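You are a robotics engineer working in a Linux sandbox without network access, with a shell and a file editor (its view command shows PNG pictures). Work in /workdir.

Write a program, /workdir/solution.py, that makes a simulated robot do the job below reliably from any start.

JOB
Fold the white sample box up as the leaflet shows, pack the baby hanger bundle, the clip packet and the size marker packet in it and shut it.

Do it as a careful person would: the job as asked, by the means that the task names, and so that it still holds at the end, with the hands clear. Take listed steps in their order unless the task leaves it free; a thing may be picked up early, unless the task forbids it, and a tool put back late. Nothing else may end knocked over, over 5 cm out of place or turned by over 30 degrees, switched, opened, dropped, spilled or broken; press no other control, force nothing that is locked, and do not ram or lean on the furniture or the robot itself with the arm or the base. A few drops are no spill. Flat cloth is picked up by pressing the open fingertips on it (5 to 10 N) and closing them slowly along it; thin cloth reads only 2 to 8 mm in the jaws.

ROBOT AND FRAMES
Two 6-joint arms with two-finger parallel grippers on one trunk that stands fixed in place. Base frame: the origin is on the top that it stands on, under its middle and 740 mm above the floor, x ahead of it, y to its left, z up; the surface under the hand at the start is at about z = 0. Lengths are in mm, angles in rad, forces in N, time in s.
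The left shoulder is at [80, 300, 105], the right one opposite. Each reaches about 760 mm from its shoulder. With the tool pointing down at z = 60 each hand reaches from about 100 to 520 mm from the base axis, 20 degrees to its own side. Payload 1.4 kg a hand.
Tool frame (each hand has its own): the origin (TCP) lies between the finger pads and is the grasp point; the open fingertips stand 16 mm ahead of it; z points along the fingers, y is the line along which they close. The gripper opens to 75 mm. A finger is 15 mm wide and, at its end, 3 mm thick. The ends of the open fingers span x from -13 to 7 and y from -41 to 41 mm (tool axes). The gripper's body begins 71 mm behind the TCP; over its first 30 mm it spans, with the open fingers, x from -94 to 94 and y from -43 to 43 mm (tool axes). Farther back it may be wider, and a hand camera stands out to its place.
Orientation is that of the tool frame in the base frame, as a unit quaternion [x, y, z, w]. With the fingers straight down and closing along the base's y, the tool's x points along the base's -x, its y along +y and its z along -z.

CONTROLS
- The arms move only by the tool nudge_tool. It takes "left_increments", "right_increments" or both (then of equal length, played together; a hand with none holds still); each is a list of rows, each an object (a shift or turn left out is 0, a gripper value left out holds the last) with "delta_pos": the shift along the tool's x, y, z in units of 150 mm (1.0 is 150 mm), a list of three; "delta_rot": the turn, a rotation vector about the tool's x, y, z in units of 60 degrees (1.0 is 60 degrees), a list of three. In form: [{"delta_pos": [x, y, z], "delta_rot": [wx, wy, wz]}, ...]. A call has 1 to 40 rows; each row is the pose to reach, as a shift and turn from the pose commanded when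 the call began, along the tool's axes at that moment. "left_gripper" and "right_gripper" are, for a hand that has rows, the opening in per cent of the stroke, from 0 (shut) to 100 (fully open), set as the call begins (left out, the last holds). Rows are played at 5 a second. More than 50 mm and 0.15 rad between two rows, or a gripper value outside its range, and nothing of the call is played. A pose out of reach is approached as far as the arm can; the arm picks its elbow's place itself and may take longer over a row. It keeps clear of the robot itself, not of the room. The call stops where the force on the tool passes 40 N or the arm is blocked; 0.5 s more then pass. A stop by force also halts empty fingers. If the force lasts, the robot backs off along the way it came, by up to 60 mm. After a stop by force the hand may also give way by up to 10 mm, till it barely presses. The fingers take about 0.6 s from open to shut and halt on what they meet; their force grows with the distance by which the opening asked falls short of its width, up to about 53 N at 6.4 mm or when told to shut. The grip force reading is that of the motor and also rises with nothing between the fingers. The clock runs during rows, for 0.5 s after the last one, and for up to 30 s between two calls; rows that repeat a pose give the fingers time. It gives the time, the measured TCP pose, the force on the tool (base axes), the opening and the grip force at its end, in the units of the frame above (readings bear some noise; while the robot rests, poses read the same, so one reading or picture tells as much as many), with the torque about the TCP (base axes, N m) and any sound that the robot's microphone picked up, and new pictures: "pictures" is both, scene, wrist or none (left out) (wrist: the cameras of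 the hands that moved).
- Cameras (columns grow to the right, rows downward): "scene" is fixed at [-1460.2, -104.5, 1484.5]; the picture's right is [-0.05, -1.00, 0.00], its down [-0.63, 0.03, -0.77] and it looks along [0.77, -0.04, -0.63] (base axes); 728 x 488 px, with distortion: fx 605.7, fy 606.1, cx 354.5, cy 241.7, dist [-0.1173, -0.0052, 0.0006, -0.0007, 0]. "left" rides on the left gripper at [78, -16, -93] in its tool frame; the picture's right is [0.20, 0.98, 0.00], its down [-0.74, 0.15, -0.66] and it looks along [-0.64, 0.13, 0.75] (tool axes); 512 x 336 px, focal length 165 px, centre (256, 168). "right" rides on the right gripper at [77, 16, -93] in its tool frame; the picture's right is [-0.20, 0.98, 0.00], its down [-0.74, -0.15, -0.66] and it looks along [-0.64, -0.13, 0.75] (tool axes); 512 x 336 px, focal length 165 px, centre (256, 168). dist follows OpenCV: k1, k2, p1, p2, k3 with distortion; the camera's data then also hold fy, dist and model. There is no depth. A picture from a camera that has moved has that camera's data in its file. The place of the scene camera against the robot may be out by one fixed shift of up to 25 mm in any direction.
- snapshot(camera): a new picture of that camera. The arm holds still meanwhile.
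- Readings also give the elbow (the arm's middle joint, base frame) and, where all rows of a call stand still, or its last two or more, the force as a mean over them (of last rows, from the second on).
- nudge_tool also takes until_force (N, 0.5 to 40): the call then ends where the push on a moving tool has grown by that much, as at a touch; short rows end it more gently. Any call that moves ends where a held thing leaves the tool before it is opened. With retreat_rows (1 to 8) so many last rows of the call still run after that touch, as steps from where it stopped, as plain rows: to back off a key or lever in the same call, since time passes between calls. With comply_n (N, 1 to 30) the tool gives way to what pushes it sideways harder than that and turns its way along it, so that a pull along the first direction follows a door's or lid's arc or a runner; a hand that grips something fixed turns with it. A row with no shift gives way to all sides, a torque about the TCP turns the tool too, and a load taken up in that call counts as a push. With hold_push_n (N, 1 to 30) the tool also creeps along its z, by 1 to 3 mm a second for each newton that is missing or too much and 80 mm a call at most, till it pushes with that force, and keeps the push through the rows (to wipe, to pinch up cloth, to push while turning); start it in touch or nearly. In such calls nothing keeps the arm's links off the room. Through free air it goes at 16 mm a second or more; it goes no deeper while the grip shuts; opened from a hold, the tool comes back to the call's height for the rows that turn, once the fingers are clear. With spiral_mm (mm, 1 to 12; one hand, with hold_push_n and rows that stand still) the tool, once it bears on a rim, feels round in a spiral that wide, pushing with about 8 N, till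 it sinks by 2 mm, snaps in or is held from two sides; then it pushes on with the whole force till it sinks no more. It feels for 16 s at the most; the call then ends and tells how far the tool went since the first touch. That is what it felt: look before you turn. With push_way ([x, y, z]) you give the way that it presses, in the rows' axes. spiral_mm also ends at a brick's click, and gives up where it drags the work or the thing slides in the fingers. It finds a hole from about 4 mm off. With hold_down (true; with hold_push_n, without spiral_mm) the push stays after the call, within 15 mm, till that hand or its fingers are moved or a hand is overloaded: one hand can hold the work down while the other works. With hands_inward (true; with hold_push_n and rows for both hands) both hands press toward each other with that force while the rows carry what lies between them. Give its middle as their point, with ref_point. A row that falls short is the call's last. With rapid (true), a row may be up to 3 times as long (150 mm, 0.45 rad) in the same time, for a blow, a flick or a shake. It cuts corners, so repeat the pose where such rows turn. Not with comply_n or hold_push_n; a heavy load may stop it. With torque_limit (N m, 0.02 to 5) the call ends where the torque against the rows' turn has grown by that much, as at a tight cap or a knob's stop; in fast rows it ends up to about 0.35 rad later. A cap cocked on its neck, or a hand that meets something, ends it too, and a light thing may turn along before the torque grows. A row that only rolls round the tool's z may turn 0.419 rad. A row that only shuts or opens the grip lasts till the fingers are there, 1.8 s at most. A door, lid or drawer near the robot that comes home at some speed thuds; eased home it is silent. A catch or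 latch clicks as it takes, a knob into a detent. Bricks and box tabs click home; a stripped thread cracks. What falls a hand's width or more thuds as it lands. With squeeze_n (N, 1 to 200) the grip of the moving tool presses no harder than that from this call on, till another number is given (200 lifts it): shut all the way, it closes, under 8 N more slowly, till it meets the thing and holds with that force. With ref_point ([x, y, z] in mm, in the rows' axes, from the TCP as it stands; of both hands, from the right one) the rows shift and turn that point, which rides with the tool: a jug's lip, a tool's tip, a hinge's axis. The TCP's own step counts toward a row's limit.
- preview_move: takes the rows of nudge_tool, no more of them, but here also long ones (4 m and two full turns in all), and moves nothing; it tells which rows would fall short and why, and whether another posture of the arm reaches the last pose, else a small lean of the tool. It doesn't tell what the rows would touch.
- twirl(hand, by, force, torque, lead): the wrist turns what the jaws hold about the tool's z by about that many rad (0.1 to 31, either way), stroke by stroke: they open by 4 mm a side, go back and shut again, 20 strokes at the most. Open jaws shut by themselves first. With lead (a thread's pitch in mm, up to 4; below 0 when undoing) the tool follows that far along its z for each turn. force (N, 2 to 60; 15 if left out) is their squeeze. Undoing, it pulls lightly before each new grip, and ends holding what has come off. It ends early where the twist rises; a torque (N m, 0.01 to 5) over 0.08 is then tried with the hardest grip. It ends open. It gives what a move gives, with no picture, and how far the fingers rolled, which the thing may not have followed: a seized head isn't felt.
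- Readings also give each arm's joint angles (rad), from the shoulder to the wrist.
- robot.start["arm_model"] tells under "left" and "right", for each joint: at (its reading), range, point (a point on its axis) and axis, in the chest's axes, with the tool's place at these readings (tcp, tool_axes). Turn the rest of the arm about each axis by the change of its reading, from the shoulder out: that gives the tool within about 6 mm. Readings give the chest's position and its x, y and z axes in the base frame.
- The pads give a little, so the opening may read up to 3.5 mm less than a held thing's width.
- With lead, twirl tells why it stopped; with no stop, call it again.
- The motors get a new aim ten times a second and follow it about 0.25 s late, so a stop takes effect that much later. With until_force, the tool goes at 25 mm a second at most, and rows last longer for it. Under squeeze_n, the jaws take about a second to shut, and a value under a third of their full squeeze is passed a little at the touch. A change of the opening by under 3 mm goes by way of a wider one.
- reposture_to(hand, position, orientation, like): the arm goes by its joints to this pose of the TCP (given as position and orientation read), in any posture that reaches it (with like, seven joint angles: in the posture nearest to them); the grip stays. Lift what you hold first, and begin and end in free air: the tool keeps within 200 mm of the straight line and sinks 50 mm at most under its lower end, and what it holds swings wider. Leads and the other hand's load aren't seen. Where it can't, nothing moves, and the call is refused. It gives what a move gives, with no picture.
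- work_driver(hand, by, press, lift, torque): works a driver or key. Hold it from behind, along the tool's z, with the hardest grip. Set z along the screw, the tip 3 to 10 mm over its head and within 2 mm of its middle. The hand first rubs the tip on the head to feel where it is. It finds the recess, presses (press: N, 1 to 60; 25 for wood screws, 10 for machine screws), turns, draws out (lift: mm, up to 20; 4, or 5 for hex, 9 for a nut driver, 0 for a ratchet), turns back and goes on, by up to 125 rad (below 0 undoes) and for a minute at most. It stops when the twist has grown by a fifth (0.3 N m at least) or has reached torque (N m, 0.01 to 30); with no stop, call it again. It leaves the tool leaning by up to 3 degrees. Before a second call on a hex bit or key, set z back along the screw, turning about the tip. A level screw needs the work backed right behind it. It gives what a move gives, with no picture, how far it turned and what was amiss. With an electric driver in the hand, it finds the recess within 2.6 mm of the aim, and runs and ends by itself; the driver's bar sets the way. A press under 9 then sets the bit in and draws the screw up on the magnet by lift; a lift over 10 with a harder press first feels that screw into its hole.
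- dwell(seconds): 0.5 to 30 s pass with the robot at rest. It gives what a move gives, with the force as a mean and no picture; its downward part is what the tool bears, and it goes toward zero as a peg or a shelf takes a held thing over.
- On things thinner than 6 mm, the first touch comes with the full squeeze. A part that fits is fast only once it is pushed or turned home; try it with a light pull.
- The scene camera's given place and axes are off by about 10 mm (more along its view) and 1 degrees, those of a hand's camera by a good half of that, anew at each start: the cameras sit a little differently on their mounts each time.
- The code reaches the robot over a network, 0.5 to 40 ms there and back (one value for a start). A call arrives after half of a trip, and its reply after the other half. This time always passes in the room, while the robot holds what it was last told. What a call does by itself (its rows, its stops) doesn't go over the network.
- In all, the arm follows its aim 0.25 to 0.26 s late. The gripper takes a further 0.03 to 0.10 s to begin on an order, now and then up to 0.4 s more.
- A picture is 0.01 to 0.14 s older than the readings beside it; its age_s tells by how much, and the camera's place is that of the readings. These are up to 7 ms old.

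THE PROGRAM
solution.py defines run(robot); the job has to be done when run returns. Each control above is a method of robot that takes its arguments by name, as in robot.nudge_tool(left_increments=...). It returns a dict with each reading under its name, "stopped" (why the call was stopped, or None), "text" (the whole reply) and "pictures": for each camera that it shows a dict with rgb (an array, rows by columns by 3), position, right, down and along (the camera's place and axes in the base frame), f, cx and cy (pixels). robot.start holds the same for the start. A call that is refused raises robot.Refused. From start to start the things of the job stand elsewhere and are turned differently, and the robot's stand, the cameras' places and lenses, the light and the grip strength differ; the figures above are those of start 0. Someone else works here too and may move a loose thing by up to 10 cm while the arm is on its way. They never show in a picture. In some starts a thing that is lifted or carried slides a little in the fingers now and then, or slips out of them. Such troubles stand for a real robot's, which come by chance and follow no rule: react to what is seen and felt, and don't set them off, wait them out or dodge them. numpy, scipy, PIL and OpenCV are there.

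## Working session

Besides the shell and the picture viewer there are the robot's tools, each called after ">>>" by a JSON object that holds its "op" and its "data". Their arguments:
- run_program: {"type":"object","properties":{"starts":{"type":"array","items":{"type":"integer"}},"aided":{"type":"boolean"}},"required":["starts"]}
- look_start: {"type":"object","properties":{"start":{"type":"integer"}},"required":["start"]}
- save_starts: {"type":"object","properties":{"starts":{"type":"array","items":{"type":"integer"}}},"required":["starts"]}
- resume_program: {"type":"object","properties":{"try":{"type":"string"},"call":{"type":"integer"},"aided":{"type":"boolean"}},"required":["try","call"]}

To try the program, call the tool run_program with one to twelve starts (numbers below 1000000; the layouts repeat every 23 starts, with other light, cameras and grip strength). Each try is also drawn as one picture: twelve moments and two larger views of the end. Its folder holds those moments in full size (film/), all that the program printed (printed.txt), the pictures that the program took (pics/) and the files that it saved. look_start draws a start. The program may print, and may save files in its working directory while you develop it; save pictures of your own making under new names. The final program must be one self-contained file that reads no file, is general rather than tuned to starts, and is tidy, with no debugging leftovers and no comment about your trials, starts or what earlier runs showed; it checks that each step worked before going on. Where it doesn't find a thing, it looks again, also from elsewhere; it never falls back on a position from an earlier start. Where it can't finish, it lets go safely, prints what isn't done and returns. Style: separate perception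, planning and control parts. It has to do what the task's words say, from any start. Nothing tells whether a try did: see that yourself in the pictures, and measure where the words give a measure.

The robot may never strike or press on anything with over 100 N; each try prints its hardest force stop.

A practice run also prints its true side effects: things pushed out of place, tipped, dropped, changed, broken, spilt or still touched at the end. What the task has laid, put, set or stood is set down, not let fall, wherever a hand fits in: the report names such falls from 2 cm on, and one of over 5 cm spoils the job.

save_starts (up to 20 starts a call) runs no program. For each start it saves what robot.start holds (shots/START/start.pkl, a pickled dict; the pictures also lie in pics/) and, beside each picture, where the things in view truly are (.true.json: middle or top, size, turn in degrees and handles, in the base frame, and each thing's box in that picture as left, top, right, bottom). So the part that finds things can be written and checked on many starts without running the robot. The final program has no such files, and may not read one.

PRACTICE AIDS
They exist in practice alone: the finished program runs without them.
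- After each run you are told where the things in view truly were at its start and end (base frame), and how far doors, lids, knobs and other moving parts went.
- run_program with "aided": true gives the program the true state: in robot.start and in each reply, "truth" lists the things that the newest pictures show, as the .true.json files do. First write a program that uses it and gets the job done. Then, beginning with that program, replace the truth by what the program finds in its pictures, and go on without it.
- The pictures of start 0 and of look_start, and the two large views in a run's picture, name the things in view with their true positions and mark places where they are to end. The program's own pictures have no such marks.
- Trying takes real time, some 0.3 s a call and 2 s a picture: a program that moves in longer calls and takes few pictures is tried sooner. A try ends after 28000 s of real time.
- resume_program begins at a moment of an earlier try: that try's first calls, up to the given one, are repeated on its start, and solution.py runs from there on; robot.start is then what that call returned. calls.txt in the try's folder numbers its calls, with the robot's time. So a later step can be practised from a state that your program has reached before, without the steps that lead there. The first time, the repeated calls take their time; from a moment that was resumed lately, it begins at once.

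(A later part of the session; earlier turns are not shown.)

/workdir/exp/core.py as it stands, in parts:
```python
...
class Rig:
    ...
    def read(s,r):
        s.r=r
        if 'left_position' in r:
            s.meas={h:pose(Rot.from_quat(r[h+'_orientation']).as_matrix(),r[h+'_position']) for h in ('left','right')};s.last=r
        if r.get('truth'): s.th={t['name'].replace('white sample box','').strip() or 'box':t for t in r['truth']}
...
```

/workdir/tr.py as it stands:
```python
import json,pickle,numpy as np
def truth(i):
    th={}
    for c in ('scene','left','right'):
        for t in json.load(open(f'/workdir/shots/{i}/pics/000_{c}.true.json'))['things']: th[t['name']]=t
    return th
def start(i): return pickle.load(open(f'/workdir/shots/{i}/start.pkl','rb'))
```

```bash
cd /workdir; cat src/b_perception.py; cat exp/fast.py exp/dbg.py exp/fake.py
```

```text
# ======================================================================================
# Perception: pictures and the calibration of the hands' cameras
# ======================================================================================

FINGER_CORNERS = np.array([(x, y, z) for x, z, thick in ((-7, 16, 3), (7, 8, 3), (7, -55, 24), (-90, -67, 24))
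                           for y in (0, thick)], float)
SEEN_TIP = (-6.5, 1.5, 16.0)
# Expected size of the errors: joint offsets (degrees), then the camera mount's turn (degrees) and shift (mm).
CALIBRATION_SPREAD = np.array([1.5] * 3 + [2.0] * 3 + [0.6] * 3 + [3.0] * 3)


def small_motion(values):
    return pose(cv2.Rodrigues(np.radians(values[:3]))[0], values[3:6])


class View:
    """A picture with its camera; for a hand's camera also the joint angles that were read."""

    def __init__(self, picture, hand=None, joints=None, opening=0.0):
        self.hand, self.joints, self.opening = hand, joints, opening
        self.rgb = picture['rgb'].astype(np.float32)
        self.size = np.array(self.rgb.shape[1::-1])
        self.focal = np.array([picture['f'], picture.get('fy', picture['f'])])
        self.centre = np.array([picture['cx'], picture['cy']]) - 0.5
        self.radial = np.array(picture.get('dist', np.zeros(2)))[:2]
        axes = np.stack([picture['right'], picture['down'], picture['along']], 1)
        self.given = pose(Rotation.from_matrix(axes).as_matrix(), picture['position'])
        self.free = np.ones(self.rgb.shape[:2], np.uint8)
        self.screens = np.zeros((0, 4))
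        if hand:
            self.mount = inverse(tool_pose(hand, joints)) @ self.given
            self.hide_gripper(opening)
        self.off_table = self.rgb[..., 0] - 0.45 * self.rgb[..., 2]

    def hide_gripper(self, opening):
        for side in (1, -1):
            pixels = self.project(self.mount, (FINGER_CORNERS + (0, opening / 2, 0)) * (1, side, 1))[0]
            cv2.fillConvexPoly(self.free, cv2.convexHull(pixels.astype(np.int32)), 0)
        cv2.rectangle(self.free, (110, 262), (402, 336), 0, -1)
        self.free = cv2.erode(self.free, cv2.getStructuringElement(cv2.MORPH_ELLIPSE, (27, 27)))

    def camera(self, errors):
        """The true pose of the camera, given the errors of each hand."""
        if not self.hand:
            return self.given
        error = errors[self.hand]
        return tool_pose(self.hand, self.joints + np.radians(error[:6])) @ self.mount @ small_motion(error[6:])

    def project(self, camera, points):
        local = (points - camera[:3, 3]) @ camera[:3, :3]
        flat = local[..., :2] / np.maximum(local[..., 2:], 1.0)
        if self.radial.any():
            squared = np.minimum((flat ** 2).sum(-1, keepdims=True), 1.0)
            flat = flat * (1 + self.radial[0] * squared + self.radial[1] * squared ** 2)
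        return flat * self.focal + self.centre, local[..., 2]

    def rays(self, camera, pixels):
        flat = seen = (np.asarray(pixels, float) - self.centre) / self.focal
        for _ in range(5 if self.radial.any() else 0):
            squared = (flat ** 2).sum(-1, keepdims=True)
            flat = seen / (1 + self.radial[0] * squared + self.radial[1] * squared ** 2)
        return unit(np.concatenate([flat, np.ones_like(flat[..., :1])], -1)) @ camera[:3, :3].T

    def usable(self, pixels, depth, border=6):
        inside = (depth > 15) & (pixels > border).all(-1) & (pixels < self.size - 1 - border).all(-1)
        index = np.where(inside[..., None], pixels, 0).astype(int)
        return inside & (self.free[index[..., 1], index[..., 0]] > 0)

    def screened(self, camera, rays):
        """Which rays meet a part of the robot."""
        offsets = self.screens[:, :3] - camera[:3, 3]
        along = rays @ offsets.T
        return ((along > 0) & ((offsets ** 2).sum(1) - along ** 2 < self.screens[:, 3] ** 2)).any(-1)


def sample(image, pixels):
    flat = pixels.reshape(len(pixels), -1, 2).astype(np.float32)
    values = cv2.remap(image, flat, None, cv2.INTER_LINEAR, borderMode=cv2.BORDER_REPLICATE)
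    return values.reshape(pixels.shape[:-1] + image.shape[2:])


def visible_fingertips(opening):
    return np.array([(SEEN_TIP[0], side * (opening / 2 + SEEN_TIP[1]), SEEN_TIP[2]) for side in (1, -1)])


def find_fingertips(views, zoom=4, half=24):
    """The pixels of the two open fingertips, which are dark in all views of a hand; NaN where unclear."""
    view = views[0]
    brightest = np.max([each.rgb[..., 2] for each in views], 0)
    found = []
    for tip in visible_fingertips(view.opening):
        expected, behind = view.project(view.mount, np.array([tip, tip + (10, 3 * np.sign(tip[1]), -20)]))[0]
        corner = expected.astype(int) - half
        patch = brightest[corner[1]:corner[1] + 2 * half, corner[0]:corner[0] + 2 * half]
        patch = cv2.resize(patch, None, fx=zoom, fy=zoom, interpolation=cv2.INTER_CUBIC)
        dark, bright = np.percentile(patch, (3, 60))
        labels = ndimage.label(patch < (dark + bright) / 2)[0]
        rows, columns = np.nonzero(labels == np.bincount(labels.ravel(), minlength=2)[1:].argmax() + 1)
        pixels = (np.c_[columns, rows] + 0.5) / zoom - 0.5 + corner
        pixel = np.full(2, np.nan)
        if bright > 1.5 * dark and 60 < len(pixels) / zoom ** 2 < 900:
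            way = unit(expected - behind)
            ahead = pixels @ way
            pixel = pixels[ahead > ahead.max() - 2.5].mean(0) + 1.1 * way
        found.append(pixel if np.linalg.norm(pixel - expected) < 18 else np.full(2, np.nan))
    return np.array(found)


# ======================================================================================
# Perception: the edges of the box
# ======================================================================================

PANEL_NAMES = list(PANELS)


def panel_edges(name):
    """Start, end and outward normal of each edge of a panel, in its crease frame."""
    starts = PANELS[name].outline
    ends = np.roll(starts, -1, 0)
    normals = unit(np.cross(ends - starts, Z))
    return starts, ends, normals * np.sign(((starts - starts.mean(0)) * normals).sum(1))[:, None]


def make_edge_marks(spacing=5.0):
    """Points along the panels' edges: panel, point, outward normal, and whether the flutes show there."""
    marks = []
    flat = Box(np.eye(4)).panels()
    for index, name in enumerate(PANEL_NAMES):
        for start, end, normal in zip(*panel_edges(name)):
            count = int(np.linalg.norm(end - start) / spacing)
            for share in (np.arange(1, count) / max(count, 1)):
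                point = start + share * (end - start)
                beyond = apply(flat[name], point + 0.6 * normal)[None]
                crease = any(panel_holds(other, apply(inverse(flat[other]), beyond))[0] for other in PANELS)
                if not (name == 'inner wall' and 40 < abs(point[0]) < 85 and normal[1] > 0.9):
                    fluted = not crease and abs(flat[name][0, :3] @ normal) > 0.8
                    marks.append((index, *point, *normal, fluted))
    marks = np.array(marks)
    return marks[:, 0].astype(int), marks[:, 1:4], marks[:, 4:7], marks[:, 7] > 0


def panel_planes(name):
    starts, _, normals = panel_edges(name)
    return np.vstack([normals, Z, -Z]), np.r_[(starts * normals).sum(1), CARD / 2, CARD / 2]


PANEL_PLANES = {name: panel_planes(name) for name in PANELS}


def panel_holds(name, points):
    normals, limits = PANEL_PLANES[name]
    return (points @ normals.T <= limits).all(-1)


MARK_PANEL, MARK_POINT, MARK_NORMAL, MARK_FLUTED = make_edge_marks()


def panel_depths(frames, origin, rays):
    """How far each ray goes till it meets each panel."""
    depths = []
    for name, frame in zip(PANEL_NAMES, frames):
        normals, limits = PANEL_PLANES[name]
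        normals = normals @ frame[:3, :3].T
        slopes = rays @ normals.T
        reach = (limits - normals @ (origin - frame[:3, 3])) / np.where(slopes == 0, 1e-9, slopes)
        enter = np.where(slopes < 0, reach, 0).max(1)
        depths.append(np.where(enter < np.where(slopes >= 0, reach, np.inf).min(1), enter, np.inf))
    return np.stack(depths, 1)


def panel_frames(box):
    frames = box.panels()
    return np.array([frames[name] for name in PANEL_NAMES])


def placed(frames, panels, points):
    return np.einsum('nij,nj->ni', frames[panels, :3, :3], points) + frames[panels, :3, 3]


class Edges:
    """The edges of the box that a view should show: outlines against the table, and fluted rims on card."""

    def __init__(self, view, camera, frames, leaflet=None, panels=None):
        marks = np.arange(len(MARK_PANEL)) if panels is None else np.flatnonzero(np.isin(MARK_PANEL, panels))
        middles = placed(frames, MARK_PANEL[marks], MARK_POINT[marks])
        pixels, depth = view.project(camera, middles)
        keep = view.usable(pixels, depth)
        marks, middles, pixels, depth = marks[keep], middles[keep], pixels[keep], depth[keep]
        panel, axes, eye = MARK_PANEL[marks], frames[MARK_PANEL[marks], :3, :3], camera[:3, 3]
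        outward, face = np.einsum('nij,nj->ni', axes, MARK_NORMAL[marks]), axes[:, :, 2]
        tangent = view.project(camera, middles + np.cross(outward, face))[0] - pixels
        normal = unit(tangent[:, ::-1] * (1, -1) + 1e-9)

        def across(step):
            return ((view.project(camera, middles + step)[0] - pixels) * normal).sum(1)

        normal *= np.where(across(outward) < 0, -1, 1)[:, None]
        half = across(face * CARD / 2)
        rim = np.abs(half)[:, None]
        rays = view.rays(camera, pixels)
        distance = np.linalg.norm(middles - eye, axis=1)
        front = panel_depths(frames, eye, rays)
        front[np.arange(len(marks)), panel] = np.inf
        behind = panel_depths(frames, eye, view.rays(camera, pixels + (rim + 3) * normal)).min(1)
        clear = (front.min(1) > distance - 4) & ~view.screened(camera, rays)
        outline = np.isinf(behind) & (across(20 * outward) + 2 * rim[:, 0] > 3)
        if leaflet is not None:
            beyond = middles[:, None] + rays[:, None] * np.arange(0, 400, 25)[:, None]
            outline &= ((leaflet_distance(beyond, leaflet) > 20) | (beyond[..., 2] < -20)).all(1)
        fluted = (~np.isinf(behind) & (behind > distance + 8) & MARK_FLUTED[marks] & (rim[:, 0] > 0.6)
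                  & ((outward * rays).sum(1) < -0.3))
        keep = clear & (outline | fluted)
        shifts = np.where(outline, np.sign(half) * CARD / 2, 0)
        self.view, self.panel, self.outline = view, panel[keep], outline[keep]
        self.points = (MARK_POINT[marks] + shifts[:, None] * Z)[keep]
        self.pixels = (pixels + (rim * normal) * outline[:, None])[keep]
        self.normals, self.rim, self.scale = normal[keep], rim[keep], view.focal[0] / depth[keep]

    def profiles(self, reach):
        """How much the picture looks like each edge, at steps across it."""
        steps = np.arange(-reach, reach + 0.01, 0.25)

        def along(image, offset):
            return sample(image, self.pixels[:, None] + (steps + offset)[..., None] * self.normals[:, None])

        card, blue = self.view.off_table, np.ascontiguousarray(self.view.rgb[..., 2])
        inner, outer = along(card, -1.5), along(card, 1.5)
        contrast = (inner - outer) / (np.abs(inner) + np.abs(outer) + 14)
        slope = along(card, -0.75) - along(card, 0.75)
        dark = along(blue, -self.rim / 2) + along(blue, self.rim / 2)
        flank = 2 * np.minimum(along(blue, -self.rim - 2), along(blue, self.rim + 2))
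        ridge = 1.6 * (flank - dark) / (flank + 20)
        outline = self.outline[:, None]
        return steps, np.where(outline, contrast, ridge), np.where(outline, slope, ridge)

    def match(self, reach):
        """Find each edge within a reach (pixels) of where it should be."""
        self.found, self.misses = np.zeros(len(self.panel), bool), np.zeros(len(self.panel))
        if len(self.panel):
            steps, likeness, sharpness = self.profiles(reach + 1)
            best = (likeness * (1 - 0.3 * (steps / (reach + 1)) ** 2)).argmax(1)
            weights = np.where(np.abs(steps - steps[best][:, None]) <= 1.5, np.maximum(sharpness, 0), 0)
            weights = np.maximum(weights - 0.6 * weights.max(1, keepdims=True), 0) + 1e-9
            self.misses = weights @ steps / weights.sum(1)
            self.found = (likeness.max(1) > 0.3) & (np.abs(self.misses) < reach + 0.5)
        self.targets = self.pixels + self.misses[:, None] * self.normals
        return self

    def residuals(self, camera, frames):
        pixels = self.view.project(camera, placed(frames, self.panel, self.points))[0]
        return ((pixels - self.targets) * self.normals).sum(1)[self.found]


def fit_box(views, box, errors, leaflet, creases=(), hands=(), reaches=(12, 8, 5, 3, 2), place_spread=30.0):
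    """Fit the box's place, some creases and, if asked, the errors of some hands to the views."""
    creases = list(creases)
    first = 3 + len(creases)
    start = np.r_[np.zeros(3), [box.angles[name] for name in creases], *[errors[hand] for hand in hands]]
    centre = np.r_[start[:first], np.zeros(12 * len(hands))]
    spread = np.r_[place_spread, place_spread, place_spread / 3, [15.0] * len(creases),
                   *[CALIBRATION_SPREAD for _ in hands]]

    def unpack(x):
        return (Box(box.place @ flat_pose(*x[:3]), box.angles | dict(zip(creases, x[3:first]))),
                errors | {hand: x[first + 12 * k:first + 12 * k + 12] for k, hand in enumerate(hands)})

    def scene(x):
        trial, trial_errors = unpack(x)
        return panel_frames(trial), [view.camera(trial_errors) for view in views]

    def residuals(frames, cameras):
        return np.concatenate([edges.residuals(camera, frames) for edges, camera in zip(seen, cameras)])

    x = start
    for reach in reaches:
        frames, cameras = scene(x)
        seen = [Edges(view, camera, frames, leaflet).match(reach) for view, camera in zip(views, cameras)]
        values = residuals(frames, cameras)
        slopes = []
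        for k, step in enumerate(0.02 * np.eye(len(x))):
            trial, trial_errors = unpack(x + step)
            moved = ((panel_frames(trial), cameras) if k < first else
                     (frames, [view.camera(trial_errors) for view in views]))
            slopes.append((residuals(*moved) - values) / 0.02)
        slopes, step = np.array(slopes).T, np.zeros(len(x))
        for width in np.geomspace(reach / 1.5, max(reach / 5, 0.6), 6):
            weights = 0.25 / (1 + ((values + slopes @ step) / width) ** 2) ** 2
            information = slopes.T @ (slopes * weights[:, None]) + np.diag(spread ** -2.0)
            step = -np.linalg.solve(information, slopes.T @ (values * weights) + (x - centre) / spread ** 2)
        x = x + step
    frames, cameras = scene(x)
    seen = [Edges(view, camera, frames, leaflet).match(2) for view, camera in zip(views, cameras)]
    return Fit(*unpack(x), seen, dict(zip(['x', 'y', 'yaw'] + creases, np.sqrt(np.diag(np.linalg.inv(information))))))


class Fit:
    """A fitted box, the errors of the hands, how uncertain each value is and how well the pictures agree."""

    def __init__(self, box, errors, seen, doubt):
        self.box, self.errors, self.seen, self.doubt = box, errors, seen, doubt
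        self.panel = np.concatenate([edges.panel for edges in seen])
        self.agrees = np.concatenate([edges.found for edges in seen])

    def agreement(self, names=PANEL_NAMES):
        """The share of the expected edge points of these panels that the pictures show."""
        chosen = np.isin(self.panel, [PANEL_NAMES.index(name) for name in names])
        return self.agrees[chosen].sum() / (chosen.sum() + 3)
def joint_gives(hand,q,force,point):
    points,axes,tool=chain(hand,q);p=np.einsum('nij,nj->ni',tool[:,:3,:3],point)+tool[:,:3,3]
    give=(np.cross((p[:,None]-points)/1000,force[:,None])*axes).sum(-1)/JOINT_STIFFNESS
    d=np.linalg.norm(tool_pose(hand,q+give)[:,:3,3]-tool[:,:3,3],axis=1)
    return give*np.minimum(1,MAX_GIVE/np.maximum(d,1))[:,None]
class Plans:
    def __init__(s,h,options,keys):
        s.h,s.options=h,options;K=[keys(o) for o in options];s.first=K[0];s.T=np.array([[k[0] for k in ks] for ks in K])
        s.push=[np.array([ks[j][4] for ks in K]) if len(k)>4 else None for j,k in enumerate(K[0])]
    def rate(s,w,M=np.eye(4),other=None,offsets=0):
        q=joints_for(s.h,M@s.T);m=joint_margin(q);cost=np.where(m.min(1)<0,1000-m.min(1),0.);ok=np.flatnonzero(cost==0);s.det=np.zeros(m.shape+(3,))
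        for j,k in enumerate(s.first):
            if not len(ok): break
            qq=q[ok,j];c=w.clearance(s.h,qq,k[1],k[2].moved(M@k[2].place),k[3] if len(k)>3 else (),other)
            qc=qq-offsets+(0 if s.push[j] is None else joint_gives(s.h,qq,s.push[j][ok,0]@M[:3,:3].T,s.push[j][ok,1]))
            v=np.stack([joint_margin(qc),c,self_clearance(s.h,qc)],1);s.det[ok,j]=v;v=v-(1,0,0)
            cost[ok]+=(np.maximum(0,1-v/(12,20,20))**2+5*(v<0)).sum(1)
        return cost
    def best(s,w,M=np.eye(4)):
        c=s.rate(w,M);k=c.argmin();return c[k],s.options[k],s.det[k].T
import pickle,copy
np.set_printoptions(suppress=True,precision=1,linewidth=200)
DQ={12:{'right':[-0.2,-1.4,2.2,-2.6,-0.9,2.9],'left':[0]*6}}
def I(v): return '['+' '.join(str(int(round(x))) for x in v)+']'
def NM(t): return t['name'].replace('white sample box','').replace('lid flap','tuck').strip() or 'box'
class Dbg(Rig):
    th={};log=[];n=-1
    def take(s,r):
        if r.get('truth'): s.th={NM(t):t for t in r['truth']}|({} if 0 else {k:v for k,v in s.th.items() if k not in [NM(t) for t in r['truth']]})
        s.n+=1
        for l in r.get('text','').split('\n'):
            if 'sound' in l or 'heard' in l or 'click' in l: print('  SOUND',l[:150])
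        if r.get('stopped'):
            print('  STOP',r['stopped'][:90]);s.stops=s.__dict__.get('stops',0)+1
            if s.stops>s.__dict__.get('maxstops',0): Rig.take(s,r);s.tell('stop',s.__dict__.get('lasth','right'));raise Failure('stop')
        for k in r:
            if 'out of reach' in k: print('  SHORT',r[k][:160])
        return Rig.take(s,r)
    def calib(s,k=12):
        for h in HANDS: s.arms[h].offsets=np.radians(DQ[k][h])
    def snap(s,cam):
        r=s.robot.snapshot(camera=cam);s.n+=1
        if r.get('truth'): s.th=s.th|{NM(t):t for t in r['truth']}
        return r['pictures'][cam]
    def box(s,**kw):
        b=s.th['box'];return Box(flat_pose(*b['centre'][:2],b['yaw']),{n:t['now'] for n,t in s.th.items() if 'now' in t}|kw)
    def tell(s,tag,h='right',F=None):
        a=s.arms[h];T=a.tool;b=s.th['box'];Bi=inverse(s.box().place if F is None else F);R=Bi[:3,:3]
        ang=' '.join(''.join(w[0] for w in n.split())+f"={t['now']:.0f}" for n,t in s.th.items() if 'now' in t and abs(t['now']-s.__dict__.setdefault('shown',{}).get(n,0))>1.0)
        s.shown.update({n:t['now'] for n,t in s.th.items() if 'now' in t and abs(t['now']-s.shown.get(n,0))>1.0})
        bs=f"{I(b['centre'])}{b['yaw']:.0f}"+(f" t{b['tilt']}" if b['tilt'] else '')
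        print(f"{s.n} {tag} tip{I(apply(Bi@T,FINGERTIP))} e{I(R@(T[:3,3]-a.aim[:3,3]))}{gap(T,a.aim)[1]:.0f}d F{I(R@a.force)} M{I(100*R@s.reply[h+'_moment'])} g{a.opening:.1f}/{s.reply[h+'_grip_force']:.0f} {bs if bs!=s.__dict__.get('bs') else ''} {ang}");s.bs=bs
        s.log.append(dict(n=s.n,arms=copy.deepcopy({k:v.__dict__ for k,v in s.arms.items()}),tag=tag,h=h,q=a.joints,qc=joints_for(h,a.command)+a.offsets,goal=a.goal+a.offsets,F=a.force,M=s.reply[h+'_moment'],th=s.th,g=a.opening));pickle.dump(s.log,open('log.pkl','wb'))
    def wait(s,t): s.take(s.robot.dwell(seconds=t))
    def resync(s,h):
        for d in (1,-1,1,-1):
            r=s.robot.nudge_tool(**{h+'_increments':[{'delta_pos':[0,0,-d*12/150],'delta_rot':[0,0,0]}]},until_force=0.5);s.n+=1;Rig.take(s,r)
            if r['stopped']: break
        s.arms[h].restart()
    def play(s,h,*a,**k): s.lasth=h;return Rig.play(s,h,*a,**k)
def run(robot):
    try: main(robot)
    except Failure as e:
        import traceback;print("FAIL",e,[(f.name,f.lineno) for f in traceback.extract_tb(e.__traceback__)][2:])
# kinematic stand-in robot for dry runs (no physics)
import sys,copy;sys.path.insert(0,'/workdir')
import solution as S,numpy as np
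from tr import *
from scipy.spatial.transform import Rotation as R
class Fake:
    class Refused(Exception): pass
    def __init__(s,i):
        s.start=dict(start(i));s.start['truth']=list(truth(i).values());s.r={k:v for k,v in s.start.items() if k!='pictures'};s.r['stopped']=None;s.r['text']='';s.t=0
    def snapshot(s,camera): return dict(s.r,pictures=s.start['pictures'])
    def dwell(s,seconds): return s.r
    def nudge_tool(s,**a):
        for h in S.HANDS:
            if h+'_increments' in a:
                T0=S.pose(R.from_quat(s.r[h+'_orientation']).as_matrix(),s.r[h+'_position']);L=T0;s.t+=len(a[h+'_increments'])*.2+.5
                for w in a[h+'_increments']:
                    T=T0@S.pose(R.from_rotvec(np.array(w['delta_rot'])*np.pi/3).as_matrix(),np.array(w['delta_pos'])*150);d,an=S.gap(L,T);assert d<50 and an<8.59,(d,an);L=T
                s.r[h+'_position']=T[:3,3];s.r[h+'_orientation']=R.from_matrix(T[:3,:3]).as_quat()
                if h+'_gripper' in a: s.r[h+'_grip_width']=a[h+'_gripper']*.75
        return dict(s.r)
def from_log(run,k):
    L=pickle.load(open(f'/workdir/runs/{run}/log.pkl','rb'));f=Fake(int(run.split('start')[1]));l=L[k]
    th=[dict(t,name=t['name']) for t in l['th'].values()];f.start['truth']=f.r['truth']=th
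    for h in S.HANDS:
        a=l['arms'][h];T=S.tool_pose(h,a['read'])
        for d in (f.r,f.start): d[h+'_position']=T[:3,3];d[h+'_orientation']=R.from_matrix(T[:3,:3]).as_quat();d[h+'_grip_width']=a['opening']
    return f
if __name__=='__main__':
    import os,time;f=Fake(int(sys.argv[1])) if sys.argv[1].isdigit() else from_log(sys.argv[1],int(sys.argv[2]));os.chdir('/workdir/v');S.Dbg.tell=lambda *a,**k:0;t=time.time();S.run(f);print('sim',f.t,'cpu',time.time()-t)
```

```bash
cd /workdir; for r in 032 033 035 036; do echo "=== $r"; python3 - <<E
import re
s=open('runs/${r}_start12/solution.py').read()
i=s.rfind('def main')
print(s[i:i+1200])
E
done; echo; python3 - <<'E'
import re
def last(run,name):
    s=open(f'/workdir/runs/{run}_start12/solution.py').read()
    i=s.rfind('def '+name+'(')
    j=re.search(r'\n(def |Job\.|class )',s[i+5:])
    print('#',run);print(s[i:i+5+j.start()])
last('032','prebend');last('033','break_front');last('035','front_wall');last('036','roll_over')
E
for x in x11 x19 x20 x24 x25; do echo "## $x"; cat exp/$x.py; done
```

```text
=== 032
def main(robot):
    g=Job(robot);g.setup(prev='031_start12');h='right';A=g.arms[h];g.move(h,shift(z=45)@A.aim);g.resync(h);g.snap('right');b=g.see();g.tell('s')
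    g.fold_ear(h,'left front ear',b.angles['left front ear'],hold=20)
    g.tell('ears');g.front_wall(h);g.tell('fw');g.roll_over(h);g.snap('right');g.tell('end')

=== 033
def main(robot):
    g=Job(robot);g.setup(prev='032_start12');h='right';A=g.arms[h];g.resync(h);g.snap('right');b=g.see();g.tell('s');g.tell('left','left')
    g.break_front(h,TOP);g.tell('left','left');g.roll_over(h);g.snap('right');g.tell('end')
TOP=48

=== 035
def main(robot):
    g=Job(robot);g.setup(prev='033_start12',at=10);h='right';A=g.arms[h];g.resync(h);g.arms['left'].restart();g.snap('right');b=g.see();g.tell('s')
    g.move('left',shift(z=30)@g.arms['left'].aim);g.pin('left',[(50,240),(80,200),(0,240),(80,280)],25)
    g.front_wall(h);g.roll_over(h);g.tell('left','left');g.snap('right');g.tell('end')

=== 036
def main(robot):
    g=Job(robot);g.setup(prev='035_start12',at=11);h='right';A=g.arms[h];g.resync(h);g.arms['left'].restart();g.snap('right');b=g.see();g.tell('s')
    g.move('left',shift(z=30)@g.arms['left'].aim);g.pin('left',[(50,240),(80,200),(0,240),(80,280)],25)
    g.roll_over(h);g.tell('left','left');g.snap('right');g.tell('end')


# 032
def prebend(s,h):
    b=s.see();C=b.crease('inner wall');L=56;ig=['inner wall','wall top'];A=s.arms[h]
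    keys=lambda st:[(shift(z=18)@st.tool(C,-6,1.5,-3,75),75,b,ig),(st.tool(C,-6,1.5,-3,75),75,b,ig,(-Z*22,st.inner(75)))]+[(st.tool(C,0,1.5,t,L),L,b,ig,(-Z*22,st.inner(L))) for t in (35,45,55,62)]+[(st.holding(C,92,58),30,b,ig)]
    st=s.choose(h,[Style(a,l,f) for a in range(-40,41,10) for l in (-10,0,10) for f in (0,1)],keys)
    t=s.lift_flap(h,'inner wall',st,C,L,6,(62,62,55,55,55),8)
    s.move(h,st.tool(C,0,1.5,28,3),spin=25,push=(-Z*15,FINGERTIP),hold=15);s.tell('deep',h)
    s.move(h,st.tool(C,0,1.5,-4,3),spin=35,push=(-Z*5,FINGERTIP));s.tell('back',h)
    s.grip(h,70,squeeze_n=200,hold=1);s.move(h,st.holding(C,92,58));s.tell('out',h)
# 033
def break_front(s,h,top=52,L=68):
    b=s.see();C=b.crease('front wall');ig=['inner wall','wall top','front wall'];A=s.arms[h]
    keys=lambda st:[(st.tool(C,30,70,0,75),75,b,ig),(st.tool(C,-2,6,0,75),75,b,ig),(st.tool(C,-3,1.5,0,75),75,b,ig,(-Z*22,st.inner(75)))]+[(st.tool(C,-3,1.5,t,L),L,b,ig,(-Z*22,st.inner(L))) for t in (top*.6,top*.8,top)]
    st=s.choose(h,[Style(a,l,f) for a in range(-40,41,10) for l in (-10,0,10) for f in (0,1)],keys)
    P=(-Z*22,st.inner(L))
    s.travel(h,st.tool(C,30,70,0,75),75,squeeze_n=200)
    s.move(h,[st.tool(C,28,25,0,75),st.tool(C,5,10,0,75)],speed=60,push=(b.place[:3,1]*1.5,FINGERTIP));s.tell('in',h)
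    s.move(h,st.tool(C,-7,1.5,0,75),speed=40,push=(b.place[:3,1]*2,FINGERTIP));s.tell('at',h)
    s.grip(h,75,push=(-Z*22,st.inner(75)),hold=0);s.tell('press',h)
    s.move(h,st.tool(C,-3,1.5,0,L),opening=0,push=P,squeeze_n=16,hold=6);s.tell('pinch',h)
    for t in (top*.4,top*.7,top):
        s.move(h,st.tool(C,-3,1.5,t,A.opening+2),spin=25,push=P);s.tell('roll',h)
    s.wait(6);s.tell('creep',h)
    s.move(h,st.tool(C,-3,1.5,22,A.opening+2),spin=35,push=(-Z*8,st.inner(L)));s.tell('back',h)
    s.grip(h,75,squeeze_n=200,hold=2);s.move(h,[st.tool(C,5,12,10,75),st.tool(C,22,90,5,75)]);s.tell('out',h)
# 035
def front_wall(s,h,r=24):
    b=s.see();ig=['inner wall','wall top','front wall'];A=s.arms[h];c0,c2,c3=[b.angles[n] for n in ig[::-1]]
    def held(st,c1,a,r=r):
        bb=b.folded({'front wall':c1});return st.holding(bb.crease('inner wall'),a-c1-c2,r)
    a0=c0+c2+c3;plan=[(c,a0+(142-a0)*k/5) for k,c in enumerate(np.linspace(c0,90,6)[1:],1)]
    keys=lambda st:[(held(st,c0,a0,62),50,b,ig),(held(st,c0,a0),50,b,ig)]+[(held(st,c,a),3,b,ig) for c,a in plan]+[(held(st,48,112,62),20,b,ig)]
    st=s.choose(h,[Style(a,l,f) for a in range(-40,41,10) for l in (-10,0,10) for f in (0,1)],keys)
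    s.travel(h,held(st,c0,a0,62),60);s.move(h,held(st,c0,a0),speed=60);s.tell('at',h);s.grip(h,0,hold=3);s.tell('grip',h);F=np.zeros(3)
    for c,a in plan:
        F=s.follow(h,held(st,c,a),F,speed=50,spin=25,limit=6);s.tell('up',h);print('   F',b.place[:3,:3].T@F)
    s.grip(h,0,push=(F,FINGERTIP),hold=30);s.tell('held',h)
    s.move(h,[held(st,68,126),held(st,48,112)],speed=50);s.tell('rest',h);s.grip(h,24,hold=1);s.move(h,held(st,48,112,62));s.tell('out',h)
    return st
# 036
def roll_over(s,h,op=50):
    b=s.see();C=b.crease('front wall');A=s.arms[h];ig=['inner wall','wall top','front wall']
    def T(o,c1,c2,c3,d,k,off=1.5):
        P=b.folded({'front wall':c1,'wall top':c2,'inner wall':c3}).panel('inner wall');p=apply(inverse(C)@P,(0,d,-off))
        return o[0].tool(C,p[1]+3*max(0,sind(c1+c2+c3)),p[2],o[1]*k,op)
    c1,c2,c3=(b.angles['front wall'],b.angles['wall top'],b.angles['inner wall'])
    plan=[(c,c2+k/2,c3+4*k,17+k,k/5) for k,c in enumerate(np.linspace(c1,90,6)[1:],1)]+[(90,12,78,25,1),(90,13,93,28,1),(90,15,105,31,1)]
    keys=lambda o:[(T(o,c1,c2,c3,17,0,18),op,b,ig)]+[(T(o,*p),op,b,ig) for p in plan]+[(o[0].tool(C,-8.5,22,0,10),10,b,ig)]
    o=s.choose(h,[(Style(a,l,f),t) for a in (0,) for l in (-10,0,10) for f in (0,1) for t in (-15,-10,-5)],keys,pen=lambda o:abs(o[0].lean)*.02+o[1]*.1);st=o[0]
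    s.travel(h,T(o,c1,c2,c3,17,0,18),op);s.tell('at',h);F=np.zeros(3)
    for p in plan:
        F=s.follow(h,T(o,*p),F,st.inner(op),speed=50,hold=1,limit=14);s.tell('push',h);print('   F',b.place[:3,:3].T@F)
    for w,z,k in ((31,48,.8),(26,41,.6),(21,35,.4),(16,30,.2),(10,27,0)):
        F=s.follow(h,st.tool(C,1.5-w,z,o[1]*k,w),F,st.inner(w),speed=25,opening=w if w>10 else 0,hold=2,limit=16);s.tell('pinch',h);print('   F',b.place[:3,:3].T@F)
    s.grip(h,30);s.tell('open',h);s.move(h,shift(z=60)@A.aim);s.tell('out',h)
## x11
def refold(g,h,name,over,r=30):
    b=g.see();C=b.crease(name);ig=[name];now=b.angles[name]
    keys=lambda st:[(st.holding(C,now,80),30,b,ig),(st.holding(C,now,r),30,b,ig),(st.holding(C,over,r,4),3,b.folded({name:over}),list(PANELS))]
    st=g.choose(h,[Style(a,l,f) for a in (-30,0,30) for l in (-30,-15,0,15,30) for f in (0,1)],keys)
    g.travel(h,st.holding(C,now,80),30,squeeze_n=200);g.move(h,st.holding(C,now,r),speed=60)
    g.grip(h,0,hold=3);C=g.see().crease(name)
    g.move(h,[st.holding(C,t,r,4*(t-now)/(over-now)) for t in np.linspace(now,over,6)[1:]],spin=35,hold=1,push=(-Z*3,FINGERTIP));g.tell('over');g.wait(8);g.tell('held')
    g.move(h,[st.holding(C,t,r) for t in np.linspace(over,86,4)[1:]],spin=35)
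def main(robot):
    g=Job(robot);g.setup(prev='030_start12');h='right';A=g.arms[h];g.resync(h);b=g.see();g.tell('s')
    refold(g,h,'right side',147);g.carry(h,uv(495,-85,47));g.let_go(h)
    g.prebend(h);g.see()
    g.pin('left',[(50,240),(80,200),(0,240),(80,280)],25)
    for n in ('right front ear','left front ear'):
        for k in range(3):
            now=g.see().angles[n]
            if now<80: g.fold_ear(h,n,now,hold=20)
    g.tell('ears');g.front_wall(h);g.tell('fw');g.roll_over(h);g.snap('right');g.tell('end')
## x19
PALM=np.array([-90.,0,-71])
def main(robot):
    g=Job(robot);g.resume('036_start12',265,15);h='right';A=g.arms[h];s=g;g.tell('s')
    b=s.see();C=b.crease('front wall');x=A.tool[:3,0]@C[:3,0];flip=int(x>0);sg=-1 if flip else 1;print('flip',flip)
    def T(along,lean,w,z): return Style(-sg*along,sg*lean,flip).tool(C,1.5-w,z,0,w)
    s.grip(h,24,hold=1);s.move(h,T(10,5,24,25),speed=60);s.tell('down')
    s.move(h,T(45,24,24,32),speed=60);s.tell('lean')
    s.move(h,T(45,24,12,30),opening=12,speed=60,hold=3);s.tell('close')
    for z in (20,10):
        s.move(h,T(45,24,12,z),speed=30,hold=1);s.tell(f'z{z}')
    s.snap('scene')
    for F in (10,18,26,32):
        s.move(h,T(45,24,12,16),push=(-Z*F,PALM),hold=3);s.tell(f'F{F}')
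    s.snap('right')
    s.move(h,T(45,24,12,25),hold=1);s.tell('off');s.grip(h,30,hold=3);s.tell('open')
## x20
PALM=np.array([-90.,0,-71])
def main(robot):
    g=Job(robot);g.resume('044_start12',291);h='right';A=g.arms[h];s=g;g.tell('s');g.maxstops=3
    b=s.see();C=b.crease('front wall');flip=1;sg=-1
    def T(along,lean,w,z): return Style(-sg*along,sg*lean,flip).tool(C,1.5-w,z,0,w)
    def tot(): a=s.see().angles;print('     ',[round(a[n],1) for n in ('front wall','wall top','inner wall')])
    s.move(h,T(35,24,10,25),opening=0,squeeze_n=10,hold=12);s.tell('shut');tot()
    s.move(h,T(35,24,10,18),hold=1);s.tell('on')
    for F in (18,26,32): s.grip(h,0,push=(-Z*F,PALM),hold=4);s.tell(f'F{F}');tot()
    s.wait(4);s.tell('creep');tot()
    s.grip(h,10.2,push=(-Z*32,PALM),hold=6);s.tell('10.2');tot()
    s.move(h,shift(z=9)@A.aim,hold=1);s.tell('off');s.grip(h,40,hold=3,squeeze_n=200);s.tell('open');tot()
## x24
def main(robot):
    g=Job(robot);g.resume('051_start12',433);h='right';A=g.arms[h];s=g;g.tell('s')
    s.raise_flap(h,'tuck',45,(60,40),(-60,-30,0,30,60))
    b=s.see();top=88
    def extra(n,st,ig):
        bb=b.moved(uv(570,-40,30))
        return [(wall_tool(x,n,st),3,x,ig) for x in (tilted(bb,top/2),tilted(bb,top))]
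    n,st=s.shove(h,uv(570,-40,30),extra,walls=('front wall',),release=False)
    b=s.see();G=inverse(b.place)@A.aim
    for a in (15,30,45,60,75,top):
        s.move(h,tilted(b,a).place@G,speed=70,push=(-Z*4,FINGERTIP));s.tell(f'tilt{a}')
    s.wait(6);s.tell('held');s.snap('scene')
    s.move(h,[tilted(b,a).place@G for a in (75,60,45,30,15,0)],speed=70);s.tell('down')
    s.carry(h,uv(500,-35,30));s.snap('scene');s.tell('end')
## x25
def main(robot):
    g=Job(robot);g.resume('052_start12',469);h='right';A=g.arms[h];s=g;g.tell('s')
    s.carry(h,uv(390,-15,33));s.grip(h,30,hold=1);s.move(h,A.aim@shift(z=-50))
    close_a(s);close_b(s)
```

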